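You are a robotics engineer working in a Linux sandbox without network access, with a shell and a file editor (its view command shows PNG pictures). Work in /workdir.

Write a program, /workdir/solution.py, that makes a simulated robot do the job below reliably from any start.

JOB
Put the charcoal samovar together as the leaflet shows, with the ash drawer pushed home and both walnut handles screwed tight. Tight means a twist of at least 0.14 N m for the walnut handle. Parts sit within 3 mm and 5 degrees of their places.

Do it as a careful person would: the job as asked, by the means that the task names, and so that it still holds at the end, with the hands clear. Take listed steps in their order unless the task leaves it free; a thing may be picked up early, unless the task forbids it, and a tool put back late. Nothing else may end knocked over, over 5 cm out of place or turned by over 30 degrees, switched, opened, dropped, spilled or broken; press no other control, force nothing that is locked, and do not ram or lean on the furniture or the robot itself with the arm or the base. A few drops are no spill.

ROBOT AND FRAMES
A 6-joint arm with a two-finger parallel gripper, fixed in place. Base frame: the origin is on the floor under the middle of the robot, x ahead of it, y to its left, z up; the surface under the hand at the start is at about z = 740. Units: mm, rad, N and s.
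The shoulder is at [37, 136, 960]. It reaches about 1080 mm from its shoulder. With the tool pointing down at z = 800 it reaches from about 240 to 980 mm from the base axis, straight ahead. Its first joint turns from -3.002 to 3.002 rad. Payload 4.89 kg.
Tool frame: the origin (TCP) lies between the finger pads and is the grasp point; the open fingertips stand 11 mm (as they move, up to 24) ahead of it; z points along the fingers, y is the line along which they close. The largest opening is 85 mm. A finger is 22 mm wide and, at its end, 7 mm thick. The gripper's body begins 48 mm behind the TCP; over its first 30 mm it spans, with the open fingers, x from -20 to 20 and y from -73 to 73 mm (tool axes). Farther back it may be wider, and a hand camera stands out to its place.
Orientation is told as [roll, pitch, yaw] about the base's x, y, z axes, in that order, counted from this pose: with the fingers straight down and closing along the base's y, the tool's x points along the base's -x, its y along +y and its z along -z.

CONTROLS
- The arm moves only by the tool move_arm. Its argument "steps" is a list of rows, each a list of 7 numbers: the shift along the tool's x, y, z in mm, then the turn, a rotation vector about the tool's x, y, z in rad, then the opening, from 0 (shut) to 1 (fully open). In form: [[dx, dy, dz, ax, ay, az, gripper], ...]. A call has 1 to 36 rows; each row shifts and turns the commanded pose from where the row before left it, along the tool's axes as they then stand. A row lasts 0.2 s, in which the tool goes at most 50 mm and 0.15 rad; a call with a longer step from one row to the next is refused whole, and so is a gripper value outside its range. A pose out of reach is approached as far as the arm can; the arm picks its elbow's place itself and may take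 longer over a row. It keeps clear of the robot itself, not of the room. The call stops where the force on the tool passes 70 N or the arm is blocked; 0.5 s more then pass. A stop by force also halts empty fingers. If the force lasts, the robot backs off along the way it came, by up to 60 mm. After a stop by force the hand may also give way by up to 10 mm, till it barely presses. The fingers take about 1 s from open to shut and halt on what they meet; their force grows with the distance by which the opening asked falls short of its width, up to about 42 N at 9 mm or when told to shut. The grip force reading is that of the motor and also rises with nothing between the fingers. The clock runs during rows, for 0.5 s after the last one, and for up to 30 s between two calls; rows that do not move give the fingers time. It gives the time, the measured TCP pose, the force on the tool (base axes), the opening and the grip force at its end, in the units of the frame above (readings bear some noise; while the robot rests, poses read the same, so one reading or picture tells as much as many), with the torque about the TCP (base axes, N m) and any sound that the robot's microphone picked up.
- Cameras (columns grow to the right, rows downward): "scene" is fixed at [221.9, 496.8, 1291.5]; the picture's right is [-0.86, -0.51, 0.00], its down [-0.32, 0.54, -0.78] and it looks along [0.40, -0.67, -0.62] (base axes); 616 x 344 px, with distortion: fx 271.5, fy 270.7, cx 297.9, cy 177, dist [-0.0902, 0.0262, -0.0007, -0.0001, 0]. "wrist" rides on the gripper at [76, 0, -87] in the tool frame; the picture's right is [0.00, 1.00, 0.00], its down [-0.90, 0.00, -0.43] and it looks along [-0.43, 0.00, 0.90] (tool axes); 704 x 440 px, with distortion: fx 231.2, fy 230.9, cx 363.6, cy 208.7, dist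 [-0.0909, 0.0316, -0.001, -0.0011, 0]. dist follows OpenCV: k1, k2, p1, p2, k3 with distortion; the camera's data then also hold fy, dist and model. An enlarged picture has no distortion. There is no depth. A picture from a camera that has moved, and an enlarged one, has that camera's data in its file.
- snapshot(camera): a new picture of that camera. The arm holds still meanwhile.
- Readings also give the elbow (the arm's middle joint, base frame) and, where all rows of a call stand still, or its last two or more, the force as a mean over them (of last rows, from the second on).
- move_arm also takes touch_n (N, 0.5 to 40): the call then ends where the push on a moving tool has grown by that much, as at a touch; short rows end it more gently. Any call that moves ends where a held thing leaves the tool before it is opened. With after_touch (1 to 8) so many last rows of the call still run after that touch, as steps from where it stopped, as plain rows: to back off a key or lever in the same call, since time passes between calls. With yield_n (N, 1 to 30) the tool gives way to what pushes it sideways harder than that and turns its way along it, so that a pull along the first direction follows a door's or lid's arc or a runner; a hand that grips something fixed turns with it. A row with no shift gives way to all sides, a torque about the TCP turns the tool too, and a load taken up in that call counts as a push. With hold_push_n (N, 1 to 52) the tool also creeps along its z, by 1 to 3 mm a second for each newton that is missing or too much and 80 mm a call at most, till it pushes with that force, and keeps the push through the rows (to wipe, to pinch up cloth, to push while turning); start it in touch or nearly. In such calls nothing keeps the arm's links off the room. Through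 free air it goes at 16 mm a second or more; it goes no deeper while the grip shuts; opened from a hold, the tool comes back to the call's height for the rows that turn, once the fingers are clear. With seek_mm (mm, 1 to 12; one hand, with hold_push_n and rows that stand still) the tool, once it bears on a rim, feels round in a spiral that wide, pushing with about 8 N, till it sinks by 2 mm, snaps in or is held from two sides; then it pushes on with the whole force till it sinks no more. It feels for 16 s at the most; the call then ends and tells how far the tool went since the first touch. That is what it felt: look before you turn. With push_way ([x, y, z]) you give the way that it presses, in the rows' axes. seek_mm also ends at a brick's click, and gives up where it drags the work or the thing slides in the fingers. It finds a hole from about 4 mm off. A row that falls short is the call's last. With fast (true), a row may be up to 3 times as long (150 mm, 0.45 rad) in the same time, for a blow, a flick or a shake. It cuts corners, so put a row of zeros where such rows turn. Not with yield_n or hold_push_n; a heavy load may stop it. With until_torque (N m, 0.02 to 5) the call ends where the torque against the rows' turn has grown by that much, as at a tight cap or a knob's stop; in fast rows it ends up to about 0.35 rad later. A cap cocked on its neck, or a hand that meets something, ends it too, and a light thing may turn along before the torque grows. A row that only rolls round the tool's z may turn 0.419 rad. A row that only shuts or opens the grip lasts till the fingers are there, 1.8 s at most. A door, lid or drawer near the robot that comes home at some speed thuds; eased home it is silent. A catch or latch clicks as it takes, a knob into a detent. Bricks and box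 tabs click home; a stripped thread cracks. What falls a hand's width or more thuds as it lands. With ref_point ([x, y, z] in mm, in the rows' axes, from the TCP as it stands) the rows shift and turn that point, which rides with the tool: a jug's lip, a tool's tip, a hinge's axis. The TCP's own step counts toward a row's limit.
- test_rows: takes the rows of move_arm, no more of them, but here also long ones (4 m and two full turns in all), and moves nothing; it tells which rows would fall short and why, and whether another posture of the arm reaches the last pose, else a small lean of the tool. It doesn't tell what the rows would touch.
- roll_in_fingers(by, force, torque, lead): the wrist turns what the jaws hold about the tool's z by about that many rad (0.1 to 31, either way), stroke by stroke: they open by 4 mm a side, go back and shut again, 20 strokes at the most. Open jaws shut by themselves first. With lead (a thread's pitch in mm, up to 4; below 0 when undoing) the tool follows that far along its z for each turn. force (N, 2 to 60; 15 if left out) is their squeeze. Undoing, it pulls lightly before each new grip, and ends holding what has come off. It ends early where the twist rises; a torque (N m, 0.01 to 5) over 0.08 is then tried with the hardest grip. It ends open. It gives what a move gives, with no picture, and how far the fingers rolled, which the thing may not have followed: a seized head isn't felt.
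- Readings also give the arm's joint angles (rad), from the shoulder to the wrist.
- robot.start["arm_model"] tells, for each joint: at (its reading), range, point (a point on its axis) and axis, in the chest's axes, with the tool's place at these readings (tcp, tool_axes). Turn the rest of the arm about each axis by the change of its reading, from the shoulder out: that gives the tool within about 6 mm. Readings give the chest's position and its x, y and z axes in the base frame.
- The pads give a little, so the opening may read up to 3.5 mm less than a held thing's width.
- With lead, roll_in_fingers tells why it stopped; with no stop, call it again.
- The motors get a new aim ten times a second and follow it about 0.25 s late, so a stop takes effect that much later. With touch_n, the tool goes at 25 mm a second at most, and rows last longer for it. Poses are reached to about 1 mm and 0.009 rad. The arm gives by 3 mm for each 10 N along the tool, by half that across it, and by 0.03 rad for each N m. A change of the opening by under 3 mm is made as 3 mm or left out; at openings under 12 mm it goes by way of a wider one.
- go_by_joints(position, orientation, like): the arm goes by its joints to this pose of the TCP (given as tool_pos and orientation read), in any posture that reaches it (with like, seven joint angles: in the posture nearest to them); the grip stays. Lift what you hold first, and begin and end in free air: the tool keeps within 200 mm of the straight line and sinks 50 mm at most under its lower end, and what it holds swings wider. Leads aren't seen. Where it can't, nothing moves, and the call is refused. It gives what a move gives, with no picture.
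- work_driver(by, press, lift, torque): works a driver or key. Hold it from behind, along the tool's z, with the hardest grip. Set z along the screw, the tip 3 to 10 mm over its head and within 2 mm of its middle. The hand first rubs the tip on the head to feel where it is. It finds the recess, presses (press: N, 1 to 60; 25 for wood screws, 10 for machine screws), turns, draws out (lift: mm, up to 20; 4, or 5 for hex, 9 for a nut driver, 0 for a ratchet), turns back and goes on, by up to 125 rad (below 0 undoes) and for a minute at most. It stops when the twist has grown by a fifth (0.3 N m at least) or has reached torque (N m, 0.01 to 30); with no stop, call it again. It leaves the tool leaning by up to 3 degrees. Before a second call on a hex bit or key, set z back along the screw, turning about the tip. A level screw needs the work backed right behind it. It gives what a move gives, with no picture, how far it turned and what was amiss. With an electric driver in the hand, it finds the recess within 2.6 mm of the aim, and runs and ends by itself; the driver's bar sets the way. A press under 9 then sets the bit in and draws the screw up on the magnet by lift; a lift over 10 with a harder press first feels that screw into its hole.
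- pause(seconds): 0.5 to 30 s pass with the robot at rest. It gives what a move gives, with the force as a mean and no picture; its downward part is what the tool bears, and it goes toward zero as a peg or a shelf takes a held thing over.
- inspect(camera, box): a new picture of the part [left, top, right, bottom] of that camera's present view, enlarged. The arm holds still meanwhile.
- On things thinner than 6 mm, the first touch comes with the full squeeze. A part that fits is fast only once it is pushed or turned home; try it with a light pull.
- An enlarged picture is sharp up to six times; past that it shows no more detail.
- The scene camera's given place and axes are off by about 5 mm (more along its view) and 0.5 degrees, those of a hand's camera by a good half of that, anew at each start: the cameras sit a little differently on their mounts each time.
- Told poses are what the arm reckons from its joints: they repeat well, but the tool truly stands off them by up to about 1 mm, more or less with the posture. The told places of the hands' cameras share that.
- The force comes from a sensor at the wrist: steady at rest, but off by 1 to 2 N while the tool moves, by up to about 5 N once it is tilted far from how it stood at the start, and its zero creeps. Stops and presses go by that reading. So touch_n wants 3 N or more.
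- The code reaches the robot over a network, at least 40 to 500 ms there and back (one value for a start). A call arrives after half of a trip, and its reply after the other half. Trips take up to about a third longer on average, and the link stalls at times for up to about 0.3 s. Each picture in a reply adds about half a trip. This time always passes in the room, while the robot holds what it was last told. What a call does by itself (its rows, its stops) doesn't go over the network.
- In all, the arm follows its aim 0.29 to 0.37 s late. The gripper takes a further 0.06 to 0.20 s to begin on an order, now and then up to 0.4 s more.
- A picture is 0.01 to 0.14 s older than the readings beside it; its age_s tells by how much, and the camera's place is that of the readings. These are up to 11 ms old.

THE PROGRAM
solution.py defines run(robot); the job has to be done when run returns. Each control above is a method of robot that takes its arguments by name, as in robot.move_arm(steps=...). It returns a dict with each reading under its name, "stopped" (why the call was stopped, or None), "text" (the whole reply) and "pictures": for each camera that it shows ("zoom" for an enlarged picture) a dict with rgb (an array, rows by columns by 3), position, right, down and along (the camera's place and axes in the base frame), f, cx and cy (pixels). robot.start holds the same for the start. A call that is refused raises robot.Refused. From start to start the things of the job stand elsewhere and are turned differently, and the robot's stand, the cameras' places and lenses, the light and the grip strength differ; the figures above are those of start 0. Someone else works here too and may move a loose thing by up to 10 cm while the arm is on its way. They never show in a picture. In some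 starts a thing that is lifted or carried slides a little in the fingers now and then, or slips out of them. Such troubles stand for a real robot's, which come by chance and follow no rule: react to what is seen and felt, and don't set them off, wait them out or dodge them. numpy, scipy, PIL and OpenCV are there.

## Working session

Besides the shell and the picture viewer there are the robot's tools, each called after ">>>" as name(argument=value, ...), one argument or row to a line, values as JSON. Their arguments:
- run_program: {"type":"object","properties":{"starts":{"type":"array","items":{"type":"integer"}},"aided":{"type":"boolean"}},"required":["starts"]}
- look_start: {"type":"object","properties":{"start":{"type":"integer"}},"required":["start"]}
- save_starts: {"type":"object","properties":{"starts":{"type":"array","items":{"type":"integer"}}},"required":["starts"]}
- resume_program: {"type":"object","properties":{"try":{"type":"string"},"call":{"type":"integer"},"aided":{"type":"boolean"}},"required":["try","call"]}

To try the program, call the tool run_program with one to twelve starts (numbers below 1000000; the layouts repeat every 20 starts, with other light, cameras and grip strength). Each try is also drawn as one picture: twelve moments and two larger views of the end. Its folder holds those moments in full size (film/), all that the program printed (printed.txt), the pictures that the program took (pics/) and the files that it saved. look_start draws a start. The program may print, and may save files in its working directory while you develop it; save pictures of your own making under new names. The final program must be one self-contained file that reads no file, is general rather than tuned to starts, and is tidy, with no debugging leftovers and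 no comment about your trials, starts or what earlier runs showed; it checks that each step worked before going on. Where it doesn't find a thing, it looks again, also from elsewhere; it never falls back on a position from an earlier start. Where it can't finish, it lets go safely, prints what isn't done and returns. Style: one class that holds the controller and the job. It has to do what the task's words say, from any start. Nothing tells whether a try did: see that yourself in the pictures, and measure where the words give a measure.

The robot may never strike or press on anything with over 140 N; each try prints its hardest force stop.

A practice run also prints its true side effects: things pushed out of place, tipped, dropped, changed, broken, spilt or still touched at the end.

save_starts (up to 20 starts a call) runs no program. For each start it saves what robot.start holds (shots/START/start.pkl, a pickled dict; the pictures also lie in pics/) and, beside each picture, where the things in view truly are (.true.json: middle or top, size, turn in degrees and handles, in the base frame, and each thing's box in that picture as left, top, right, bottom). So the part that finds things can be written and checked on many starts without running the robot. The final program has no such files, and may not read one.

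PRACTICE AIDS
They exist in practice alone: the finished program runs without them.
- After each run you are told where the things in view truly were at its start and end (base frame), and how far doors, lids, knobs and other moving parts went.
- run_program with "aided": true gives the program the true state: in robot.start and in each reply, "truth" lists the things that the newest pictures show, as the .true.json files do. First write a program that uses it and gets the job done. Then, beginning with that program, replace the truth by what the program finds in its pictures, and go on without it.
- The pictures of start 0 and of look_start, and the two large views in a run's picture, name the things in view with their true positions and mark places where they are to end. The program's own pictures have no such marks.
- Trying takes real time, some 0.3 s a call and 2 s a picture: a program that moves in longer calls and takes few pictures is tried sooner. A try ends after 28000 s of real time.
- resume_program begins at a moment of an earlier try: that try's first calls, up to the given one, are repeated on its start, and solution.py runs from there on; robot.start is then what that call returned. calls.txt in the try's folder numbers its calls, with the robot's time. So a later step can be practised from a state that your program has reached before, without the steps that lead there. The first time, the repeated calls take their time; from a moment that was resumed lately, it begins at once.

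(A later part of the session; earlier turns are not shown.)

```bash
cd /workdir && sed -n 15,55p src/b_vis.py && cat src/c_job.py src/d_arm.py
```

```text
    red, yellow = (shades[:, :2] - shades[:, 1:]).T
    wood = shades[(red > 0.06) & (red < 0.4) & (yellow > 0.2) & (yellow < 0.7)]
    return TABLE_COLOUR / np.exp(np.median(wood, 0)) if len(wood) > 1000 else np.ones(3)


def make_view(picture, camera, gains, screens):
    """A picture with its camera's pose and with the things that may hide others in it."""
    image = cv2.GaussianBlur(np.float32(picture['rgb'] * gains), (0, 0), 0.8)
    return SimpleNamespace(image=image, camera=camera, focal=picture['f'], screens=screens,
                           centre=np.array([picture['cx'], picture['cy']]),
                           size=np.array(image.shape[1::-1]),
                           edges=edge_maps(vivid(image)), colours=material_maps(image))


def material_maps(image):
    """For each material, how much likelier it is at each pixel than bare table or tray."""
    def shade(rgb):
        return np.log(np.reshape(rgb, (-1, 3)) + 10.0) @ [[12.5, 0, 1.1], [-12.5, 9, 1.1],
                                                          [0, -9, 1.1]]

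    shades = shade(image)
    odds = np.array([np.exp(np.float32(cdist(shade(colours), shades, 'sqeuclidean')) / -2).mean(0)
                     for colours in PALETTE.values()]).reshape(-1, *image.shape[:2])
    # Table and tray are likely only where much of them is near.
    odds[:2] *= [0.03 + 1.5 * cv2.blur(share, (101, 101))
                 for share in odds[:2] / (odds.sum(0) + 1e-4)]
    shares = odds / (odds.sum(0) + 1e-4)
    maps = shares - shares[0] - shares[1]
    maps[1] += shares[1]
    return maps


def vivid(image):
    """The picture with more contrast in its dark parts and between its hues."""
    shades = 150 * np.log(image + 40)
    return 3 * shades - 2 * shades.mean(2, keepdims=True)


def edge_maps(image):
    """How clear an edge runs through each pixel, for eight directions."""
    gx, gy = (cv2.Sobel(image, cv2.CV_32F, *d) / 4 for d in ((1, 0), (0, 1)))


# ---------------------------------------------------------------------------------------------
# The leaflet, and the ways to hold each part
# ---------------------------------------------------------------------------------------------

def leaflet_step(kind, seat, way_in, leans=(-0.35, 0, 0.35), sits_on=None):
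    """seat is the part's pose in the samovar's axes; way_in are its offsets from the seat on
    the way there; leans are the hand's least, best and greatest lean against the part."""
    return SimpleNamespace(kind=kind, seat=seat, way_in=np.array(way_in, float), leans=leans,
                           sits_on=sits_on, part=None)


LEAFLET = [
    ('ash drawer', spin(PI / 4) @ pose((-41.2, 0, 13)), [(-106, 0, 0), (-68, 0, 0)],
     (-0.65, -0.47, -0.3)),
    ('drip bowl', pose((-126, 0, 12)), [(-50, 0, 12), (0, 0, 10)], (-0.8, -0.63, -0.45)),
    ('tap key', pose((-96, 0, 75.5)), [(0, 0, 31)], (-0.87, -0.16, 0.35)),
    ('walnut handle', pose((0, -108, 118)), [(0, 0, 19)], (-0.01, 0, 0.01)),
    ('walnut handle', pose((0, 108, 118)), [(0, 0, 19)], (-0.01, 0, 0.01)),
    ('fire pipe', pose((0, 0, 62)), [(0, 0, 38)]),
    ('tank lid', pose((0, 0, 144)), [(0, 0, 63)], (-0.2, 0, 0.2), 'fire pipe'),
    ('pierced crown', pose((0, 0, 186)), [(0, 0, 21)], (-0.35, 0, 0.35), 'fire pipe'),
    ('teapot', pose((0, 0, 213)), [(0, 0, 25)], (-0.35, 0, 0.35), 'pierced crown'),
    ('teapot lid', pose((0, 0, 275.5)), [(0, 0, 15)], (-0.35, 0, 0.35), 'teapot'),
]

# Where the pads may meet a part (they close along that pose's y), its width there, and how far
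# behind the fingertips. A part is put on the samovar by the first of its sites.
SITES = {
    'ash drawer': [(pose((-49, 0, 12)), 16, 6), (pose((22, 0, 12)), 26, 6),
                   (pose((22, 0, 9.5), (PI / 2, 0, 0)), 19, 8)],
    'drip bowl': [(pose((0, 0, 20)), 56, 6)],
    'tap key': [(pose((0, 0, 40)), 32, 9), (pose((0, 0, 40), (0, 0, PI / 2)), 6, 9),
                (pose((0, 0, 27.6), (PI / 2, 0, 0)), 55, 5),
                *((pose((0, 0, z), (0, 0, k * PI / 4)), 10, 5) for z in (3, 10) for k in range(4))],
    'walnut handle': [(pose((0, 0, 30)), 27, 9)],
    'fire pipe': [(pose((0, 0, 122)), 36, 10), (pose((0, 0, 75)), 36, 10)],
    'tank lid': [(pose((0, 0, 34)), 52, 9)],
    'pierced crown': [(pose((0, 0, 27)), 60, 8)],
    'teapot': [(pose((0, 0, 62)), 52, 6)],
    'teapot lid': [(pose((0, 0, 24)), 16, 6)],
}

OPEN = 85                    # the widest opening
STEEPEST = 0.87              # the tool's greatest tilt when it takes a part
FLATTEST = 1.27              # and when it puts one down
BACK = pose((0, 0, -50))     # from a grip to where the hand waits before it
RESTING = ((0,), (PI / 2,))  # the tilts at which parts mostly rest, and those after a fall
FALLEN = RESTING + ((0.45, 0.95), (2.1, 2.6), (PI,))
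SIDES = ((0, -0.3), (0.8, -0.3), (-0.8, -0.3), (0, 0.1), (0.4, -0.6))  # yaws and leans for looks
TALLEST = 140                # no loose part stands higher
STUD_TOUCH = 6               # how high above its seat a handle meets the thread
TIGHT = 0.2                  # N m, with a margin over what the job asks for a handle


def new_thing(kind, at=None, state='missing'):
    """state is 'missing' (its pose, if any, is only a hint), 'loose', 'held' or 'seated'."""
    return SimpleNamespace(kind=kind, model=model_of(kind), pose=at, state=state, views=[],
                           taken_at=None, tight=False)


def middle_of(thing):
    return apply(thing.pose, thing.model.middle)


def corners_of(thing):
    return apply(thing.pose, thing.model.corners)


def spins_of(kind):
    """The turns about a part's own axis at which it can be gripped."""
    count = 24 if kind in ROUND or kind == 'teapot' else 2
    return wrap(np.arange(count) * 2 * PI / count)


def alike_poses(kind, P):
    """All poses in which a part looks and serves as it does at P."""
    return [P @ spin(a) for a in spins_of(kind)] if kind in ROUND or kind == 'tap key' else [P]


def nearest_alike(kind, goal, P):
    """Of the poses that are as good as goal, the one that takes the least turn from P."""
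    if kind in ROUND:
        nearest = swing(P[:3, 2], goal[:3, 2]) @ P
        nearest[:3, 3] = goal[:3, 3]
        return nearest
    return min(alike_poses(kind, goal), key=lambda Q: norm(turn_of(Q @ inv(P))))


def tidied(kind, P):
    """The same lie of a round thing, told so that its y is level and the pipe's z points up."""
    if kind == 'fire pipe' and P[2, 2] < 0:
        P = P @ about(model_of(kind).middle, pose(turn=(0, PI, 0)))
    if kind not in ROUND:
        return P
    heading = np.arctan2(P[1, 2], P[0, 2]) if tilt_of(P) > 0.01 else 0
    return pose(P[:3, 3], (0, 0, heading)) @ pose(turn=(0, tilt_of(P), 0))


def grips_for(part, sites, leans, lean_cost=1.5):
    """The grips on a part that the hand can take from above; the natural ones cost least."""
    least, best, greatest = leans
    grips = []
    for (site, width, depth), turn, lean in product(sites, spins_of(part.kind),
                                                    np.arange(-20, 20) * PI / 20):
        hold = site @ pointing(turn, lean)
        tilt = PI - tilt_of(part.pose @ hold)
        if not least <= lean <= greatest or tilt > STEEPEST:
            continue
        base = (0.3 * abs(course_of(part.pose @ hold)[3]) + lean_cost * abs(lean - best)
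                + 4 * abs((part.pose @ hold)[2, 1]))
        asides = (0, -4, 4, -7.5, 7.5) if greatest > (0.1 if tilt > 0.3 else 1) else (0,)
        for aside, deep, play in product(asides, (depth, 3.5), (22, 13, 7)):
            grips.append(SimpleNamespace(
                tool=hold @ pose((aside, 0, deep - tip_reach(width))), point=site[:3, 3],
                width=width, opening=min(width + play, OPEN),
                cost=base + 0.1 * abs(aside) + 0.15 * (depth - deep) + 25 / play ** 2))
    return grips


def course_of(T):
    """A tool pose as position, yaw and the two components of its tilt."""
    tilt = swing(-UP, T[:3, 2])
    level = inv(tilt) @ T
    return np.r_[T[:3, 3], np.arctan2(-level[0, 1], level[1, 1]), turn_of(tilt)[:2]]


def hand_clearance(gap, T, points):
    """How far the hand at T stays from the nearest of the points; below zero where they meet."""
    hand = hand_of(int(round(gap)))
    into = hand.into_boxes @ inv(T)
    outside = np.abs(points @ into[:, :3, :3].transpose(0, 2, 1) + into[:, None, :3, 3])
    outside -= hand.halves[:, None]
    return np.min(norm(outside.clip(0), axis=2) + outside.max(2).clip(max=0), initial=99)


class SamovarBuilder:
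    """Drives the arm and does the job. A step that goes wrong raises RuntimeError."""

    def __init__(self, robot):
        self.robot = robot
        self.reading = robot.start
        self.aim = self.tool                  # the commanded pose
        self.opening = OPEN                   # the commanded opening
        self.links = {key: np.array(value) for key, value in robot.start['arm_model'].items()}
        self.chest = frame_of(robot.start['chest position'], robot.start['chest axes'])
        self.lens = robot.start['pictures']['wrist']
        self.mount = inv(self.tool) @ camera_of(self.lens)
        self.mount_error = np.eye(4)
        self.gains = None
        self.table = TABLE_HEIGHT
        self.steps = [leaflet_step(*line) for line in LEAFLET]
        self.samovar = new_thing('samovar')
        self.trays = [new_thing('tray'), new_thing('tray')]
        self.holder = new_thing('key holder')
        self.parts = [new_thing(step.kind) for step in self.steps]
        self.held = None                      # the part in the fingers
        self.grip = None                      # how it was gripped
        self.in_hand = None                   # its pose in the tool's axes
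        self.way_out = []                     # tool poses that lead it away from its seat
        self.tried = []                       # tool poses at which a grip has been tried

    # ----- moving ----------------------------------------------------------------------------

    @property
    def tool(self):
        turn = Rotation.from_euler('xyz', self.reading['orientation']).as_rotvec()
        return pose(self.reading['tool_pos'], turn) @ pointing(0)

    def take_reply(self, reply, aim=None):
        """Note a call's readings; aim is where its rows led, if the arm is still on its way."""
        self.reading = reply
        self.aim = self.tool if aim is None or reply['stopped'] else aim
        part = self.held
        if part is None:
            return
        part.pose = self.tool @ self.in_hand
        if reply['finger_gap'] < self.grip.width - 6 or 'left the' in str(reply['stopped']):
            turn = pose(-part.pose[:3, 3]) @ part.pose
            self.held, part.state, part.views = None, 'missing', []
            part.pose = self.rested_at(part, turn, middle_of(part))
            raise RuntimeError(f'the {part.kind} slipped')

    def move(self, goals, pace=20.0, touch=None):
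        """Go straight from pose to pose, pace mm a row; a pose given twice makes a rest.

        With touch (N) the move ends where the tool meets something, and tells if it did."""
        way = [self.aim]
        for goal in goals + goals[-1:]:
            start = way[-1]
            shift, turn = goal[:3, 3] - start[:3, 3], turn_of(inv(start) @ goal)
            count = int(max(norm(shift) / pace, norm(turn) / 0.14)) + 1
            way += [pose(shift * k / count) @ start @ pose(turn=turn * k / count)
                    for k in range(1, count + 1)]
        options = {'touch_n': touch} if touch else {}
        for first in range(0, len(way) - 1, 36):
            leg = way[first:first + 37]
            rows = [np.r_[T[:3, 3], turn_of(T), self.opening / OPEN].tolist()
                    for T in inv(leg[:-1]) @ leg[1:]]
            self.take_reply(self.robot.move_arm(steps=rows, **options),
                            leg[-1] if first + 37 < len(way) else None)
            if self.reading['stopped'] and touch:
                return True
            if self.reading['stopped']:
                raise RuntimeError(f"the arm stopped: {self.reading['stopped']}")
        return False

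    def feel_way(self, goals, touch=8):
        """A slow move through a narrow place, which must not meet anything."""
        if self.move(goals, pace=5, touch=touch):
            raise RuntimeError('something is in the way')

    def set_opening(self, gap):
        self.opening = min(gap, OPEN)
        self.move([self.aim])

    def arm_at(self, joints):
        """The tool's pose, and the points and axes of the joints, at these joint angles."""
        T, points, axes = self.chest, [], []
        for point, axis, angle in zip(self.links['point'], self.links['axis'],
                                      joints - self.links['at']):
            points.append(apply(T, point))
            axes.append(T[:3, :3] @ axis)
            T = T @ about(point, pose(turn=axis * angle))
        tool = T @ frame_of(self.links['tcp'], self.links['tool_axes'])
        return tool, np.array(points), np.array(axes)

    def joints_for(self, T):
        """The joint angles that put the tool at T, or None where that is out of easy reach."""
        joints = self.links['at'].copy()
        here, there = self.links['tcp'], apply(inv(self.chest), T[:3, 3])
        joints[0] += np.arctan2(there[1], there[0]) - np.arctan2(here[1], here[0])
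        joints[6] = wrap(joints[0] - course_of(T)[3])
        for _ in range(14):
            now, points, axes = self.arm_at(joints)
            miss = np.r_[T[:3, 3] - now[:3, 3], 300 * turn_of(T @ inv(now))]
            if norm(miss) < 2:
                low, high = np.delete(self.links['range'], 2, 0).T
                turning = np.delete(joints, 2)
                return joints if np.all((turning > low + 0.08) & (turning < high - 0.08)) else None
            slopes = np.r_[np.cross(axes, now[:3, 3] - points).T, 300 * axes.T]
            change = np.linalg.lstsq(slopes, miss, rcond=None)[0]
            joints += change / max(1, 2.5 * np.abs(change).max())
        return None

    def wrist_points(self, joints):
        """Points round the underside of the arm's wrist."""
        tool, points, _ = self.arm_at(joints)
        chain = np.array([points[3] * 0.3 + points[4] * 0.7, points[4], points[5],
                          apply(tool, (0, 0, -240))])
        middles = np.concatenate([chain, (chain[1:] + chain[:-1]) / 2])
        ball = lathe([(0, -62), (44, -44), (62, 0)], sides=8).reshape(-1, 3)
        return (middles[:, None] + ball).reshape(-1, 3)

    def moving_points(self):
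        """Points on the hand and on what it holds, in the tool's axes."""
        hand = hand_of(self.grip.width if self.held else OPEN).whole
        points = np.r_[hand.corners, hand.cloud[::16]]
        if self.held:
            return np.r_[points, apply(self.in_hand, self.held.model.cloud[::3])]
        return np.r_[points, hand_of(0).whole.corners]

    def travel(self, goal):
        """Bring the tool to a pose: up, over all that stands between, and gently down."""
        joints = self.joints_for(goal)
        if joints is None:
            raise RuntimeError('a place is out of reach')
        ends = np.array([course_of(self.aim), course_of(goal)])
        for end, angles in zip(ends, (self.reading['joint angles'], joints)):
            end[3] += 2 * PI * round((angles[0] - angles[6] - end[3]) / (2 * PI))
        change = ends[1] - ends[0]
        pace = 26 if self.held else 44
        count = int(max(norm(change[:2]) / (0.7 * pace), norm(change[3:]) / 0.13)) + 2
        course = np.linspace(*ends, count)
        if self.held:
            # Go round the open tank, where a part that slipped would be lost.
            outward = course[:, :2] - self.samovar.pose[:2, 3]
            radii = norm(outward, axis=1, keepdims=True) + 0.01
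            course[:, :2] += outward * (min(105, radii[[0, -1]].min()) / radii - 1).clip(0)
        way = [pose(c[:3], (*c[4:], 0)) @ pointing(c[3]) for c in course]

        # The empty hand keeps above the tallest part, wherever that may have been put.
        top_at = self.height_map(self.table + (0 if self.held else TALLEST), self.held)
        moving, heights = self.moving_points(), []
        for T in way:
            points = apply(T, moving)
            joints = self.joints_for(T)
            if joints is not None:
                points = np.r_[points, self.wrist_points(joints)]
            heights.append(T[2, 3] + max(np.max(top_at(points) + 20 - points[:, 2]), 0))
        heights = np.array(heights)
        apart = np.abs(np.arange(count) - np.arange(count)[:, None])
        heights = np.max(heights - 0.7 * pace * (apart - 1).clip(0), 1)
        heights = np.minimum(np.maximum.accumulate(heights),
                             np.maximum.accumulate(heights[::-1])[::-1])
        way = [pose((0, 0, height - T[2, 3])) @ T for T, height in zip(way, heights)]
        self.move(way[:1] * 2 + way + way[-1:] * 3, pace)
        if norm(self.tool[:3, 3] - way[-1][:3, 3]) > 8:
            raise RuntimeError('the arm fell short')
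        if norm(self.tool[:3, 3] - goal[:3, 3]) > 1.5:
            self.feel_way([goal])

    # ----- what stands on the table ------------------------------------------------------------

    def solids(self):
        """All things that have been seen; a missing one counts where it last was."""
        return [thing for thing in (self.samovar, self.holder, *self.trays, *self.parts)
                if thing.pose is not None]

    def floor_at(self, points):
        """The height of the table, tray or base plate under the points."""
        points = np.asarray(points)
        floor = np.full(points.shape[:-1], self.table)
        for thing in (*self.trays, self.samovar):
            if thing.state != 'missing':
                plate = SHAPES[thing.kind][0][1]
                local = apply(inv(thing.pose), points)[..., :2]
                over = (local > plate.min((0, 1))[:2]) & (local < plate.max((0, 1))[:2])
                floor = np.where(over.all(-1), self.table + FLOORS[thing.kind], floor)
        return floor

    def obstacles(self, but):
        """Points on all things but one, without the floors of the trays."""
        clouds = [np.zeros((0, 3))]
        for thing in self.solids():
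            cloud = thing.model.cloud
            if thing.kind == 'tray':
                cloud = cloud[(np.abs(cloud) > thing.model.corners.max(0) - 8)[:, :2].any(1)]
            if thing is not but:
                clouds.append(apply(thing.pose, cloud))
        return np.concatenate(clouds)

    def height_over_floor(self, points):
        return np.min(points[:, 2] - self.floor_at(points))

    def height_map(self, least, but):
        """A function that tells the height of the tallest thing within 20 mm of given points."""
        def cells(points):
            return tuple(((points[:, :2] + 1500) / 5).astype(int).clip(0, 599).T)

        points = self.obstacles(but)
        tops = np.full((600, 600), least, np.float32)
        np.maximum.at(tops, cells(points), np.float32(points[:, 2]))
        tops = cv2.dilate(tops, cv2.getStructuringElement(cv2.MORPH_ELLIPSE, (9, 9)))
        return lambda points: tops[cells(points)]
```

```bash
cd /workdir && cat src/e_see.py
```

```text
    # ----- looking -----------------------------------------------------------------------------

    def picture(self, points):
        """An enlarged picture from the hand's camera that takes in the given points."""
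        lens = self.lens
        rays = apply(inv(self.tool @ self.mount), points)
        rays = (rays / rays[:, 2:].clip(1)).clip((-1.7, -1.1, 1), (1.7, 1.1, 1))
        matrix = np.array([[lens['f'], 0, lens['cx']], [0, lens['f'], lens['cy']], [0, 0, 1]])
        uv = cv2.projectPoints(rays, np.zeros(3), np.zeros(3), matrix,
                               np.array(lens.get('dist', np.zeros(5)), float))[0][:, 0]
        size = np.array(lens['rgb'].shape[1::-1])
        low, high = uv.min(0).clip(0, size), uv.max(0).clip(0, size)
        half = size / 2 * np.max((high - low + 8) / size).clip(0.2, 1)
        middle = np.clip((low + high) / 2, half, size - half)
        frame = np.r_[middle - half, middle + half].round().astype(int).tolist()
        picture = self.robot.inspect(camera='wrist', box=frame)['pictures']['zoom']
        if self.gains is None:
            self.gains = colour_gains(picture['rgb'])
        hand = SimpleNamespace(kind='hand', state='known', pose=self.tool,
                               model=hand_of(int(round(self.reading['finger_gap']))).in_view)
        screens = [hand] + [thing for thing in self.solids()
                            if thing.state != 'missing' and thing.kind != 'tray']
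        return make_view(picture, camera_of(picture) @ self.mount_error, self.gains, screens)

    def look_at(self, point, distance, radius, yaw=0.0, lean=-0.3, aside=0.0):
        """A picture of the surroundings of a point, taken clear of the fingers."""
        ray = np.array([-0.17, 0, 0.985])
        top_at = self.height_map(self.table + TALLEST, self.held)
        for turn, more in product((yaw, yaw / 2), (0, -0.25, 0.25, -0.5)):
            T = (pose(point + (0, aside, 0)) @ pointing(turn, lean + more)
                 @ pose(-distance * ray - self.mount[:3, 3]))
            points = apply(T, self.moving_points())
            back = -T[:3, :3] @ ray
            T = pose(back / back[2] * max(np.max(top_at(points) + 21 - points[:, 2]), 0)) @ T
            if self.joints_for(T) is not None:
                if not self.held:
                    self.opening = OPEN
                self.travel(T)
                return self.picture(point + lathe([(radius, 0)], sides=12)[0] @ T[:3, :3].T)
        raise RuntimeError('a place cannot be looked at')

    def search(self, views, things, tilt_sets):
        """Look for those of the things that are missing; every one of the pictures must agree."""
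        colours = [unclaimed(view) for view in views]

        def fits(trial):
            return [judge(view, trial, maps) for view, maps in zip(views, colours)]

        found = []
        for kind in sorted({thing.kind for thing in things if thing.state == 'missing'}):
            poses = [thing.pose for thing in things
                     if thing.kind == kind and thing.state == 'missing' and thing.pose is not None]
            for tilts in tilt_sets:
                poses += candidates(views[-1], colours[-1], kind, tilts, self.floor_at)
            for trial in (new_thing(kind, P) for P in poses):
                if all(fit.shown > 0.5 for fit in fits(trial)):
                    trial.views = views
                    self.measure(trial)
                    evidence = sum(slide(view, maps, trial.model, trial.pose,
                                         screen_triangles(view), 0)[0]
                                   for view, maps in zip(views, colours))
                    found.append((evidence * (1.1 if self.stands(trial) else 1), trial))
        for _, trial in sorted(found, key=lambda entry: -entry[0]):
            apart = [(999 if thing.pose is None else norm(middle_of(thing) - middle_of(trial)),
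                      thing) for thing in things if thing.kind == trial.kind]
            missing = [entry for entry in apart if entry[1].state == 'missing']
            taken = any(gap < thing.model.radius and thing.state != 'missing'
                        for gap, thing in apart)
            if missing and not taken and convince(fits(trial)):
                thing = min(missing, key=lambda entry: entry[0])[1]
                thing.pose, thing.state = tidied(trial.kind, trial.pose), 'loose'
                thing.views = views
                if thing.kind != 'tray':
                    for view in views:
                        view.screens.append(thing)
                    colours = [unclaimed(view) for view in views]

    def stands(self, thing):
        origin = thing.pose[:3, 3]
        return tilt_of(thing.pose) < 0.08 and abs(origin[2] - self.floor_at(origin)) < 4

    def measure(self, thing):
        """Refine a loose thing's pose from its pictures, and let it rest on its floor."""
        if not self.stands(thing):
            thing.pose = refit(thing, thing.views, LYING, (4, 2, 1.2, 1))
        if self.stands(thing):
            thing.pose = thing.pose @ swing(UP, thing.pose[2, :3])
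        over = self.height_over_floor(corners_of(thing))
        if thing.kind == 'samovar':
            over = thing.pose[2, 3] - self.table
        thing.pose = pose((0, 0, -over if -5 < over < 4 else 0)) @ thing.pose
        thing.pose = refit(thing, thing.views[-1:], STANDING, (4, 2, 1.2, 1))

    def review(self, views, wanted):
        """Bring the places of the loose parts up to date with the last of the pictures."""
        view = views[-1]
        for part in [part for part in self.parts if part.state == 'loose']:
            sight = view.camera[:3, 3] - middle_of(part)
            plain = norm(sight) < 400 and angle_between(sight, UP) < 1
            least = 0.25 if part.kind == wanted else 0.8 if plain else np.inf
            if judge(view, part, view.colours).shown < least:
                continue
            before = part.pose
            part.views = part.views[-1:] + [view]
            self.measure(part)
            if not agrees(judge(view, part, view.colours)):
                part.pose, part.state, part.views = before, 'missing', []
                for other in views:
                    other.screens = [thing for thing in other.screens if thing is not part]
        if norm(view.camera[:3, 3] - views[0].camera[:3, 3]) > 50:
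            self.search(views, [part for part in self.parts if part.kind == wanted], FALLEN)
            self.search(views, [part for part in self.parts if part.kind != wanted], RESTING)

    def find(self, kind):
        """A loose part of that kind, just seen and known from two sides."""
        def likeliest():
            return min((p for p in self.parts if p.kind == kind and p.state != 'seated'),
                       key=lambda p: (p.state != 'loose', 9 if p.pose is None else tilt_of(p.pose)))

        part = likeliest()
        spots = [self.samovar.pose[:3, 3] + (x, y, 0)
                 for x, y in product((-260, -70, 140), (-460, -230, 0, 230, 460))]
        place = spots[2] if part.pose is None else middle_of(part)
        for spot in [place] + sorted(spots, key=lambda spot: norm(spot - place)):
            views = []
            for side in SIDES if spot is place else SIDES[1:3]:
                try:
                    view = (self.look_at(middle_of(part), 270, 105, *side)
                            if part.state == 'loose' else self.look_at(spot, 350, 170, *side))
                except RuntimeError as trouble:
                    print(f'Looking for the {kind}: {trouble}.')
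                    continue
                views = views[-1:] + [view]
                self.review(views, kind)
                part = likeliest()
                if part.state == 'loose' and len(part.views) > 1 and part.views[-1] is view:
                    return part
        raise LookupError(f'the {kind} is nowhere to be seen')

    def shift_samovar(self, P):
        """Take a new pose for the samovar; what sits on it goes along."""
        for part in self.parts:
            if part.state == 'seated':
                part.pose = P @ inv(self.samovar.pose) @ part.pose
        self.samovar.pose = P

    def find_samovar(self, centre, others=()):
        """Look over the table from high up till the samovar, and the other things, are seen."""
        before, self.samovar.state = self.samovar.pose, 'missing'
        things = [self.samovar, *others]
        for dx, dy in ((0, 0), (-70, -300), (-70, 300), (130, 0), (130, -300), (130, 300),
                       (-170, 0)):
            try:
                view = self.look_at(np.r_[centre[:2] + (dx, dy), self.table], 500, 280, lean=0)
            except RuntimeError as trouble:
                print(f'Looking for the samovar: {trouble}.')
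                continue
            view.screens = [thing for thing in view.screens if thing.state != 'seated']
            self.search([view], things, RESTING[:1])
            if all(thing.state != 'missing' for thing in things):
                break
        if self.samovar.state == 'missing':
            raise LookupError('the samovar is nowhere to be seen')
        if before is not None:
            found, self.samovar.pose = self.samovar.pose, before
            self.shift_samovar(found)

    @staticmethod
    def measure_tray(tray, views):
        """Refine a tray's pose; it is nearly square, so a quarter turn is tried as well."""
        views = [by_warmth(view) for view in views]
        trials = [new_thing('tray', tray.pose @ spin(turn)) for turn in (0, PI / 2)]
        for trial in trials:
            trial.pose = refit(trial, views, STANDING, (25, 20, 15, 10, 6, 3, 2))
        tray.pose = max(trials, key=lambda trial: sum(judge(view, trial, view.colours).edges
                                                      for view in views)).pose

    def calibrate(self):
        """Find how the camera truly sits on the hand, from views of the samovar all round."""
        samovar = self.samovar
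        views = [self.look_at(middle_of(samovar), distance, 135, *side)
                 for distance, *side in ((260, 0, 0, -220), (250, -1.3, -0.3), (230, 0, -0.9),
                                         (250, 1.3, -0.3), (260, 0, 0, 220))]
        start = samovar.pose

        def placed(x):
            return start @ pose(x[6:9], (0, 0, x[9]))

        def placing(x):
            return [inv(view.camera @ pose(x[:3], x[3:6]) @ pose(play[:3], play[3:])) @ placed(x)
                    for view, play in zip(views, x[10:].reshape(-1, 6))]

        spreads = ([3] * 3 + [0.006] * 3 + [10, 10, 0.6, 0.05]
                   + ([0.3] * 3 + [0.0006] * 3) * len(views))
        x = adjust([(view, samovar.model, screen_triangles(view, samovar)) for view in views],
                   placing, spreads, (16, 8, 4, 2, 1.5, 1, 1, 1), 700)
        samovar.pose, error = placed(x), pose(x[:3], x[3:6])
        for view in views:
            view.camera = view.camera @ error
        if min(judge(view, samovar, view.colours).edges for view in views) < 0.5:
            return False
        self.mount_error = self.mount_error @ error
        self.table = samovar.pose[2, 3]
        return True

    def survey(self):
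        """Find the samovar, the trays and the parts on them."""
        for _ in range(3):
            self.find_samovar(np.array([610.0, 0.0]), self.trays)
            if self.calibrate():
                break
        else:
            raise LookupError('the samovar cannot be made out')
        trays = sorted((tray for tray in self.trays if tray.pose is not None),
                       key=lambda tray: -tray.pose[1, 3])
        for yaws, tray in product(((0.6, -0.6), (-0.2, 1.1), (0.2, -1.1)), trays):
            if any(part.state == 'missing' for part in self.parts):
                views = [self.look_at(middle_of(tray), 380, 185, yaw) for yaw in yaws]
                tray.pose[2, 3] = self.table
                self.measure_tray(tray, views)
                self.search(views, self.parts, RESTING)
```

```bash
cd /workdir && cat src/f_do.py
```

```text
    # ----- choosing grips ----------------------------------------------------------------------

    def rater(self, part):
        """A function that rates a pose of the hand round a part: low is good, inf won't do."""
        others = self.obstacles(part)
        top_at = self.height_map(self.table, part)

        def rate(grip, T, offsets=()):
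            for gap in (grip.width, grip.opening):
                if self.height_over_floor(apply(T, hand_of(gap).whole.corners)) < 1.2:
                    return np.inf
            near = others[norm(others - apply(T, (0, 0, -60)), axis=1) < 190]
            near = near[norm(apply(inv(T), near) * (0.8, 1, 0.5) - (16, 0, -35), axis=1) < 125]
            room = 99
            way = [pose(offset) @ T for offset in offsets]
            poses = [(grip.opening, T), (grip.width, T), (grip.opening, T @ pose((0, 0, -25))),
                     (grip.opening, T @ BACK)] + [(grip.width, at) for at in way]
            for gap, at in poses:
                room = min(room, hand_clearance(gap, at, near))
                if room < 1.5:
                    return np.inf
            for at in (T @ BACK, pose((0, 0, 70)) @ T, *way, T):
                joints = self.joints_for(at)
                if joints is None:
                    return np.inf
            wrist = self.wrist_points(joints)
            if np.min(wrist[:, 2] - top_at(wrist)) < 5:
                return np.inf
            tries = sum(norm(B[:3, 3] - T[:3, 3]) < 15 and norm(turn_of(inv(B) @ T)) < 0.4
                        for B in self.tried)
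            return 3 * max(1 - room / 10, 0) ** 2 + 0.6 * tries ** 2

        return rate

    def choose_grip(self, part, grips, rate_goal):
        """The best grip that suits both the part's place and a goal that rate_goal offers."""
        rate = self.rater(part)
        best, lowest = None, np.inf
        for grip in sorted(grips, key=lambda grip: grip.cost):
            if grip.cost >= lowest - 0.25:
                break
            cost = grip.cost + rate(grip, part.pose @ grip.tool)
            if cost >= lowest or hand_clearance(grip.width + 5, grip.tool, part.model.cloud) < 0:
                continue
            room = hand_clearance(grip.opening, grip.tool, part.model.cloud)
            if room < 2.5:
                continue
            more, grip.goal = rate_goal(grip, rate)
            cost += more + 3 * max(1 - room / 10, 0) ** 2
            if cost < lowest:
                best, lowest = grip, cost
        return best

    @staticmethod
    def best_goal(grip, rate, goals, offsets=()):
        """Of (cost, pose) goals for a part, the one that is best with the hand counted in."""
        goals = [(cost + 0.5 * abs(course_of(P @ grip.tool)[3]), P) for cost, P in goals]
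        best = (np.inf, None)
        for cost, P in sorted(goals, key=lambda goal: goal[0]):
            if cost >= best[0]:
                break
            best = min(best, (cost + rate(grip, P @ grip.tool, offsets), P), key=lambda g: g[0])
        return best

    def grip_for_seat(self, part, step):
        """A grip with which the part can go straight to its seat, or None."""
        seat = self.samovar.pose @ step.seat
        goals = [(0, P) for P in alike_poses(part.kind, seat)]
        offsets = step.way_in @ seat[:3, :3].T
        return self.choose_grip(part, grips_for(part, SITES[part.kind][:1], step.leans),
                                lambda grip, rate: self.best_goal(grip, rate, goals, offsets))

    def free_spots(self, part):
        """The roomiest places on the trays for a part, as (cost, point)."""
        here = middle_of(part)
        grid = np.array([(x, y, 4) for x, y in product(range(-90, 91, 15), repeat=2)])
        spots = np.concatenate([apply(tray.pose, grid) for tray in self.trays
                                if tray.pose is not None] + [[here]])
        room = cKDTree(self.obstacles(part)[:, :2]).query(spots[:, :2])[0] - part.model.radius
        costs = np.maximum(1 - room / 45, 0) ** 2 + norm(spots[:, :2] - here[:2], axis=1) / 500
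        chosen = []
        for k in np.argsort(costs):
            if len(chosen) < 3 and all(norm(spots[k] - spot) > 50 for _, spot in chosen):
                chosen.append((costs[k], spots[k]))
        return chosen

    def rested_at(self, part, turn, spot):
        """A part's pose when it is turned so and just touches the floor at a spot."""
        corners = apply(turn, part.model.corners)
        middle = apply(turn, part.model.middle)
        return pose((*(spot[:2] - middle[:2]), self.floor_at(spot) - corners[:, 2].min())) @ turn

    def grip_for_turning(self, part, step):
        """A grip that brings a part nearer to standing free, or the key to lying flat."""
        spots = self.free_spots(part)
        others = cKDTree(self.obstacles(part))
        axis = UP
        if part.kind == 'tap key':
            axis = np.array([np.copysign(1, part.pose[2, 0]), 0, 0])
        tilt = angle_between(part.pose[:3, :3] @ axis, UP)
        rights_itself = part.kind not in ('fire pipe', 'walnut handle')
        aims = [0] + [0.7] * int(rights_itself and tilt > 1) + [PI / 2] * int(tilt > 1.8) + [tilt]

        def unhandy(P):
            """How far a part is turned from the way in which it is best taken up again."""
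            if tilt_of(P) > 0.1:
                return abs(np.arctan2(P[1, 2], -P[0, 2]))
            seat = self.samovar.pose @ step.seat
            return 0 if part.kind in ROUND else angle_between(P[:3, 0], seat[:3, 0])

        def has_room(P):
            points = apply(P, part.model.corners[::3])
            return np.isinf(others.query(points, distance_upper_bound=7)[0]).all()

        def rate_goal(grip, rate):
            level = pointing(0) @ inv(grip.tool)
            level[:3, 3] = 0
            now = angle_between(level[:3, :3] @ axis, UP)
            turn = swing(level[:3, :3] @ axis, UP, 1 - aim / max(now, 1e-6)) @ level
            goals = [(cost + drop / 8 + unhandy(spin(yaw) @ turn),
                      pose((0, 0, drop)) @ self.rested_at(part, spin(yaw) @ turn, spot))
                     for (cost, spot), yaw, drop in
                     product(spots, np.arange(8) * PI / 4, (0, 8, 16) if aim else (0,))]
            return self.best_goal(grip, rate, [(cost, P) for cost, P in goals if has_room(P)])

        for aim in aims:
            grips = grips_for(part, SITES[part.kind][::-1], (-PI, 0, PI), lean_cost=0)
            for grip in grips:
                tilt_after = abs(angle_between(-grip.tool[:3, 2], axis) - aim)
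                grip.cost += (PI - tilt_of(part.pose @ grip.tool)) ** 2
                grip.cost += tilt_after ** 2 if tilt_after < FLATTEST else np.inf
            grip = self.choose_grip(part, grips, rate_goal)
            if grip:
                return grip
        return None

    def stroke_for(self, part):
        """Where the shut fingers can press on a hemmed-in part, and a shift that frees it."""
        others = self.obstacles(part)
        others = others[norm(others - middle_of(part), axis=1) < 250]
        tree = cKDTree(others)
        cloud = apply(part.pose, part.model.cloud)
        tops = cloud[part.model.cloud_normals @ part.pose[2, :3] > 0.8]
        shifts = lathe([(45, 0)], sides=16)[0]
        rooms = [[tree.query(cloud[::3] + shift * share)[0].min() for share in (0.15, 0.3, 0.6, 1)]
                 for shift in shifts]
        strokes = [(0.3 * norm(top - tops.mean(0)) + 2 * abs(yaw) - np.minimum(room, 20).mean(),
                    top, yaw, shift) for shift, room in zip(shifts, rooms)
                   for top in tops[::len(tops) // 25 + 1] for yaw in np.arange(-3, 4) * PI / 6]
        for _, top, yaw, shift in sorted(strokes, key=lambda stroke: stroke[0]):
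            T = pose(top + UP * tip_reach(0)) @ pointing(yaw)
            tried = any(norm(B - T) < 6 for B in self.tried)
            if (not tried and hand_clearance(0, T, cloud) > -1.5 and self.joints_for(T) is not None
                    and all(hand_clearance(0, pose(shift * share) @ T, others) > 2
                            for share in (0, 0.3, 0.6, 1))):
                return T, shift
        raise RuntimeError(f'there is no room to get at the {part.kind}')

    # ----- handling parts ----------------------------------------------------------------------

    def picture_of(self, part, margin):
        """A picture of a part and its surroundings from where the hand is."""
        return self.picture(middle_of(part) + (part.model.radius + margin) * SIX_WAYS)

    def pick(self, part, grip):
        """Look once more from close by, and take the part."""
        planned = part.pose
        self.opening = grip.opening
        self.tried.append(planned @ grip.tool)
        self.travel(planned @ grip.tool @ BACK)
        self.review([self.picture_of(part, 25)], part.kind)
        if part.state != 'loose':
            raise RuntimeError(f'the {part.kind} is no longer there')
        part.pose = nearest_alike(part.kind, part.pose, planned)
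        T = part.pose @ grip.tool
        change = inv(planned @ grip.tool) @ T
        if norm(change[:3, 3]) > 10 or norm(turn_of(change)) > 0.25:
            raise RuntimeError(f'the {part.kind} lies otherwise than it seemed')
        T[2, 3] += max(1.2 - self.height_over_floor(apply(T, hand_of(grip.width).whole.corners)), 0)
        self.move([T @ BACK, T @ pose((0, 0, -35))], pace=10)
        self.move([T], pace=5, touch=6)
        if norm(self.tool[:3, 3] - T[:3, 3]) < 3:
            self.set_opening(0)
        if not -4 < self.reading['finger_gap'] - grip.width < 3:
            self.set_opening(grip.opening)
            self.move([self.aim @ BACK], pace=8)
            part.state = 'missing'
            raise RuntimeError(f'the fingers missed the {part.kind}')
        if part.kind == 'tap key' and self.stands(part):
            self.holder.pose, self.holder.state = part.pose, 'loose'
        self.in_hand = inv(self.tool) @ part.pose
        self.in_hand[1, 3] -= apply(self.in_hand, grip.point)[1]
        self.held, self.grip, self.way_out, part.state = part, grip, [], 'held'
        if part.taken_at is None or self.height_over_floor(corners_of(part)) < 4:
            part.taken_at = part.pose

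    def draw_out(self, part):
        """Press lightly on a part that cannot be gripped, and draw it into the open."""
        T, shift = self.stroke_for(part)
        self.tried.append(T)
        self.opening = 0
        self.travel(T @ BACK)
        self.move([pose(-5 * UP) @ T], pace=3, touch=3)
        if self.tool[2, 3] < T[2, 3] + 4:
            row = [*(self.tool[:3, :3].T @ shift / 15), 0, 0, 0, 0]
            self.take_reply(self.robot.move_arm(steps=[row] * 15, hold_push_n=4))
            part.pose, part.state = pose(shift) @ part.pose, 'missing'
        self.move([self.aim @ BACK], pace=8)

    def measure_in_hand(self, view):
        """See how the held part sits in the fingers, where it may have slid or swung."""
        part, tool = self.held, self.tool
        expected = part.pose
        spreads = (1.5, 0.3, 1.0, 0.01, 0.05, 0.06 if part.kind == 'teapot' else 0.01)

        def fitted(start):
            part.pose = start
            part.pose = refit(part, [view], spreads, (4, 2, 1, 0.7, 0.7), tool)
            return judge(view, part, view.colours).edges, part.pose

        edges, best = fitted(expected)
        if edges < 0.62:
            pivot, screens = apply(expected, self.grip.point), screen_triangles(view, part)
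            trials = [pose(tool[:3, 2] * slid) @ about(pivot, pose(turn=tool[:3, 1] * swung))
                      @ expected for slid, swung in product((0, 5, 10), np.arange(-5, 6) * 0.1)]
            other = fitted(max(
                trials, key=lambda P: slide(view, view.colours, part.model, P, screens, 2)[0]))
            if other[0] > edges + 0.04:
                edges, best = other
        part.pose = best if edges > 0.35 else expected
        self.in_hand = inv(tool) @ part.pose
        if edges <= 0.35:
            raise RuntimeError(f'the {part.kind} sits askew in the fingers')

    def tool_for(self, goal):
        """The tool pose that brings the held part to a goal."""
        return nearest_alike(self.held.kind, goal, self.held.pose) @ inv(self.in_hand)

    def release(self):
        """Open the fingers and draw the hand straight back."""
        part, self.held = self.held, None
        part.state, part.views = 'loose', []
        self.set_opening(self.grip.opening)
        self.move([self.aim @ BACK] * 2, pace=8)

    def set_down(self, goal):
        """Put the held part down on a free place."""
        above = pose((0, 0, 22))
        self.travel(above @ goal @ inv(self.in_hand))
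        self.measure_in_hand(self.picture(corners_of(self.held)))
        T = self.tool_for(goal)
        self.move([above @ T], pace=8)
        self.move([pose((0, 0, -4)) @ T], pace=3, touch=4)
        self.release()

    def give_up_hold(self):
        """After a mishap: put back what is still in the fingers, or else set it down below."""
        try:
            if self.held:
                self.feel_way(self.way_out or [pose(10 * UP) @ self.aim], 15)
                self.travel(pose(30 * UP) @ self.tool_for(self.held.taken_at))
        except (RuntimeError, self.robot.Refused) as trouble:
            print(f'No way back: {trouble}.')
        try:
            if self.held:
                height = self.height_over_floor(corners_of(self.held))
                self.move([pose(-(height + 5) * UP) @ self.aim], pace=4, touch=4)
                self.release()
        except RuntimeError as trouble:
            print(f'While letting go: {trouble}.')

    def seat_of(self, step):
        """Where a part belongs, going by the part that it sits on."""
        seat = self.samovar.pose @ step.seat
        for below in self.parts:
            if below.kind == step.sits_on and below.state == 'seated':
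                level = (seat[2, 3] - below.pose[2, 3]) / below.pose[2, 2]
                seat[:2, 3] = apply(below.pose, (0, 0, level))[:2]
        return seat

    def off_seat(self, part, step):
        """How far a part is from its place, as a shift and a turn."""
        off = inv(nearest_alike(part.kind, self.samovar.pose @ step.seat, part.pose)) @ part.pose
        return norm(off[:3, 3]), norm(turn_of(off))

    def check_samovar(self, view, least_shift):
        """Refine the samovar's pose from a picture; tells whether it is where it should be."""
        samovar, before = self.samovar, self.samovar.pose
        samovar.pose = refit(samovar, [view], (3, 3, 0.2, 0.001, 0.001, 0.02), (5, 2, 1.2, 1, 1))
        fit = judge(view, samovar, view.colours)
        found, samovar.pose = samovar.pose, before
        if fit.shown > 0.1 and fit.edges < 0.45:
            return False
        if fit.shown > 0.1 and norm(found[:3, 3] - before[:3, 3]) >= least_shift:
            self.shift_samovar(found)
        return True

    def line_up(self, step):
        """Hold the part before its seat, true to what the camera shows of both."""
        part = self.held
        for _ in range(4):
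            seat = self.seat_of(step)
            view = self.picture(np.r_[corners_of(part),
                                      seat[:3, 3] + SIX_WAYS * (70, 70, 0)])
            self.measure_in_hand(view)
            if not self.check_samovar(view, 1.3 if step.sits_on else 0):
                return False
            T = pose(seat[:3, :3] @ step.way_in[-1]) @ self.tool_for(self.seat_of(step))
            change = inv(self.tool) @ T
            self.feel_way([T])
            if norm(change[:3, 3]) < 3 and norm(turn_of(change)) < 0.04:
                break
        return True

    def push_home(self, step, depth_left):
        """Push the held part in till depth_left remains, feeling round where it catches."""
        seat, length = self.seat_of(step), norm(step.way_in[-1])
        way = -seat[:3, :3] @ step.way_in[-1] / length
        slack = max(2.5, 0.12 * length)
        idle = np.array(self.reading['contact_force'])

        def short():
            return (seat[:3, 3] - self.held.pose[:3, 3]) @ way - depth_left

        def press(force):
            self.move([pose(way * (max(short(), 0) + slack + 3)) @ self.aim], pace=3, touch=force)
            return short() < slack

        for force in (5, 10, 10, 10, 10):
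            if not press(force):
                push = self.reading['contact_force'] - idle
                aside = push - way * (push @ way)
                self.move([pose(0.6 * aside / max(norm(aside), 1.5)) @ self.aim])
            elif force > 5 or depth_left:
                return True
        if short() < length - 16:
            return False
        self.take_reply(self.robot.move_arm(steps=[[0] * 7] * 4, hold_push_n=10, seek_mm=4,
                                            push_way=(self.tool[:3, :3].T @ way).tolist()))
        return press(5)

    def screw_tight(self):
        """Turn the held handle down its stud till it takes the twist."""
        part, self.held = self.held, None
        for _ in range(6):
            self.take_reply(self.robot.roll_in_fingers(by=31, force=15, torque=TIGHT, lead=1.0))
            if self.reading['stopped']:
                break
        part.tight = 'rose to the torque' in str(self.reading['stopped'])
        self.held, self.grip.opening = part, self.reading['finger_gap']

    def insert(self, step):
        """Carry the held part to its seat and push it in, a handle as far as the thread."""
        part = self.held
        screwed = part.kind == 'walnut handle'
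        goal = inv(self.samovar.pose) @ self.grip.goal
        for _ in range(3):
            way = [self.samovar.pose @ pose(offset) @ goal @ inv(self.in_hand)
                   for offset in step.way_in @ step.seat[:3, :3].T]
            if self.off_seat(part, step)[0] < norm(step.way_in[-1]) + 10:
                self.feel_way(way[::-1], 20)
            raised = [pose(2.5 * UP) @ T for T in way]
            self.travel(raised[0])
            self.way_out = way[::-1]
            if len(way) > 1:
                self.feel_way(raised[1:])
            if not self.line_up(step):
                self.move(self.way_out, pace=8)
                self.way_out = []
                self.find_samovar(self.samovar.pose[:3, 3])
            elif screwed and (norm(self.in_hand[:2, 3]) > 2 or tilt_of(self.in_hand) < PI - 0.05):
                raise RuntimeError('the handle does not sit on the axis of the hand')
            elif self.push_home(step, STUD_TOUCH if screwed else 0):
                return
        raise RuntimeError(f'the {part.kind} does not go in')

    def put_on(self, step):
        """Fit the held part, let go and look how it sits."""
        part = self.held
        screwed = part.kind == 'walnut handle'
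        if not screwed or self.off_seat(part, step)[0] > STUD_TOUCH + 1.5:
            self.insert(step)
        if screwed:
            self.screw_tight()
        self.release()
        view = self.picture_of(part, 50)
        self.check_samovar(view, 1.3)
        part.pose = nearest_alike(part.kind, self.seat_of(step), part.pose)
        part.pose = refit(part, [view], (2, 2, 1, 0.02, 0.02, 0.05), (4, 2, 1.2, 1, 1))
        return agrees(judge(view, part, view.colours))

    # ----- the job -----------------------------------------------------------------------------

    def sits(self, part, step):
        shift, turn = self.off_seat(part, step)
        return shift < 2.8 and turn < 0.08 and (part.tight or part.kind != 'walnut handle')

    def try_step(self, step):
        """Fit a part, or turn it where it cannot be taken as it lies. Gives it once it sits."""
        part = self.find(step.kind)
        if self.sits(part, step):
            return part
        grip = self.grip_for_seat(part, step)
        if grip:
            self.pick(part, grip)
            return part if self.put_on(step) and self.sits(part, step) else None
        grip = self.grip_for_turning(part, step)
        if grip:
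            self.pick(part, grip)
            self.set_down(grip.goal)
        else:
            self.draw_out(part)
        return None

    def do_step(self, step):
        for _ in range(10):
            try:
                step.part = self.try_step(step)
            except (RuntimeError, self.robot.Refused) as trouble:
                print(f'Once more: {trouble}.')
                self.give_up_hold()
            if step.part:
                step.part.state = 'seated'
                return
        raise LookupError(f'the {step.kind} could not be fitted')

    def run(self):
        try:
            self.survey()
            for step in self.steps:
                self.do_step(step)
            self.look_at(middle_of(self.samovar) + (0, 0, 70), 380, 190, 0.4, -0.75)
        except (LookupError, RuntimeError, self.robot.Refused) as trouble:
            print(f'Stopped: {trouble}.')
            self.give_up_hold()
        left = [step.kind for step in self.steps if step.part is None]
        print('Not done: ' + ', '.join(left) + '.' if left else 'The samovar is put together.')


def run(robot):
    SamovarBuilder(robot).run()
```

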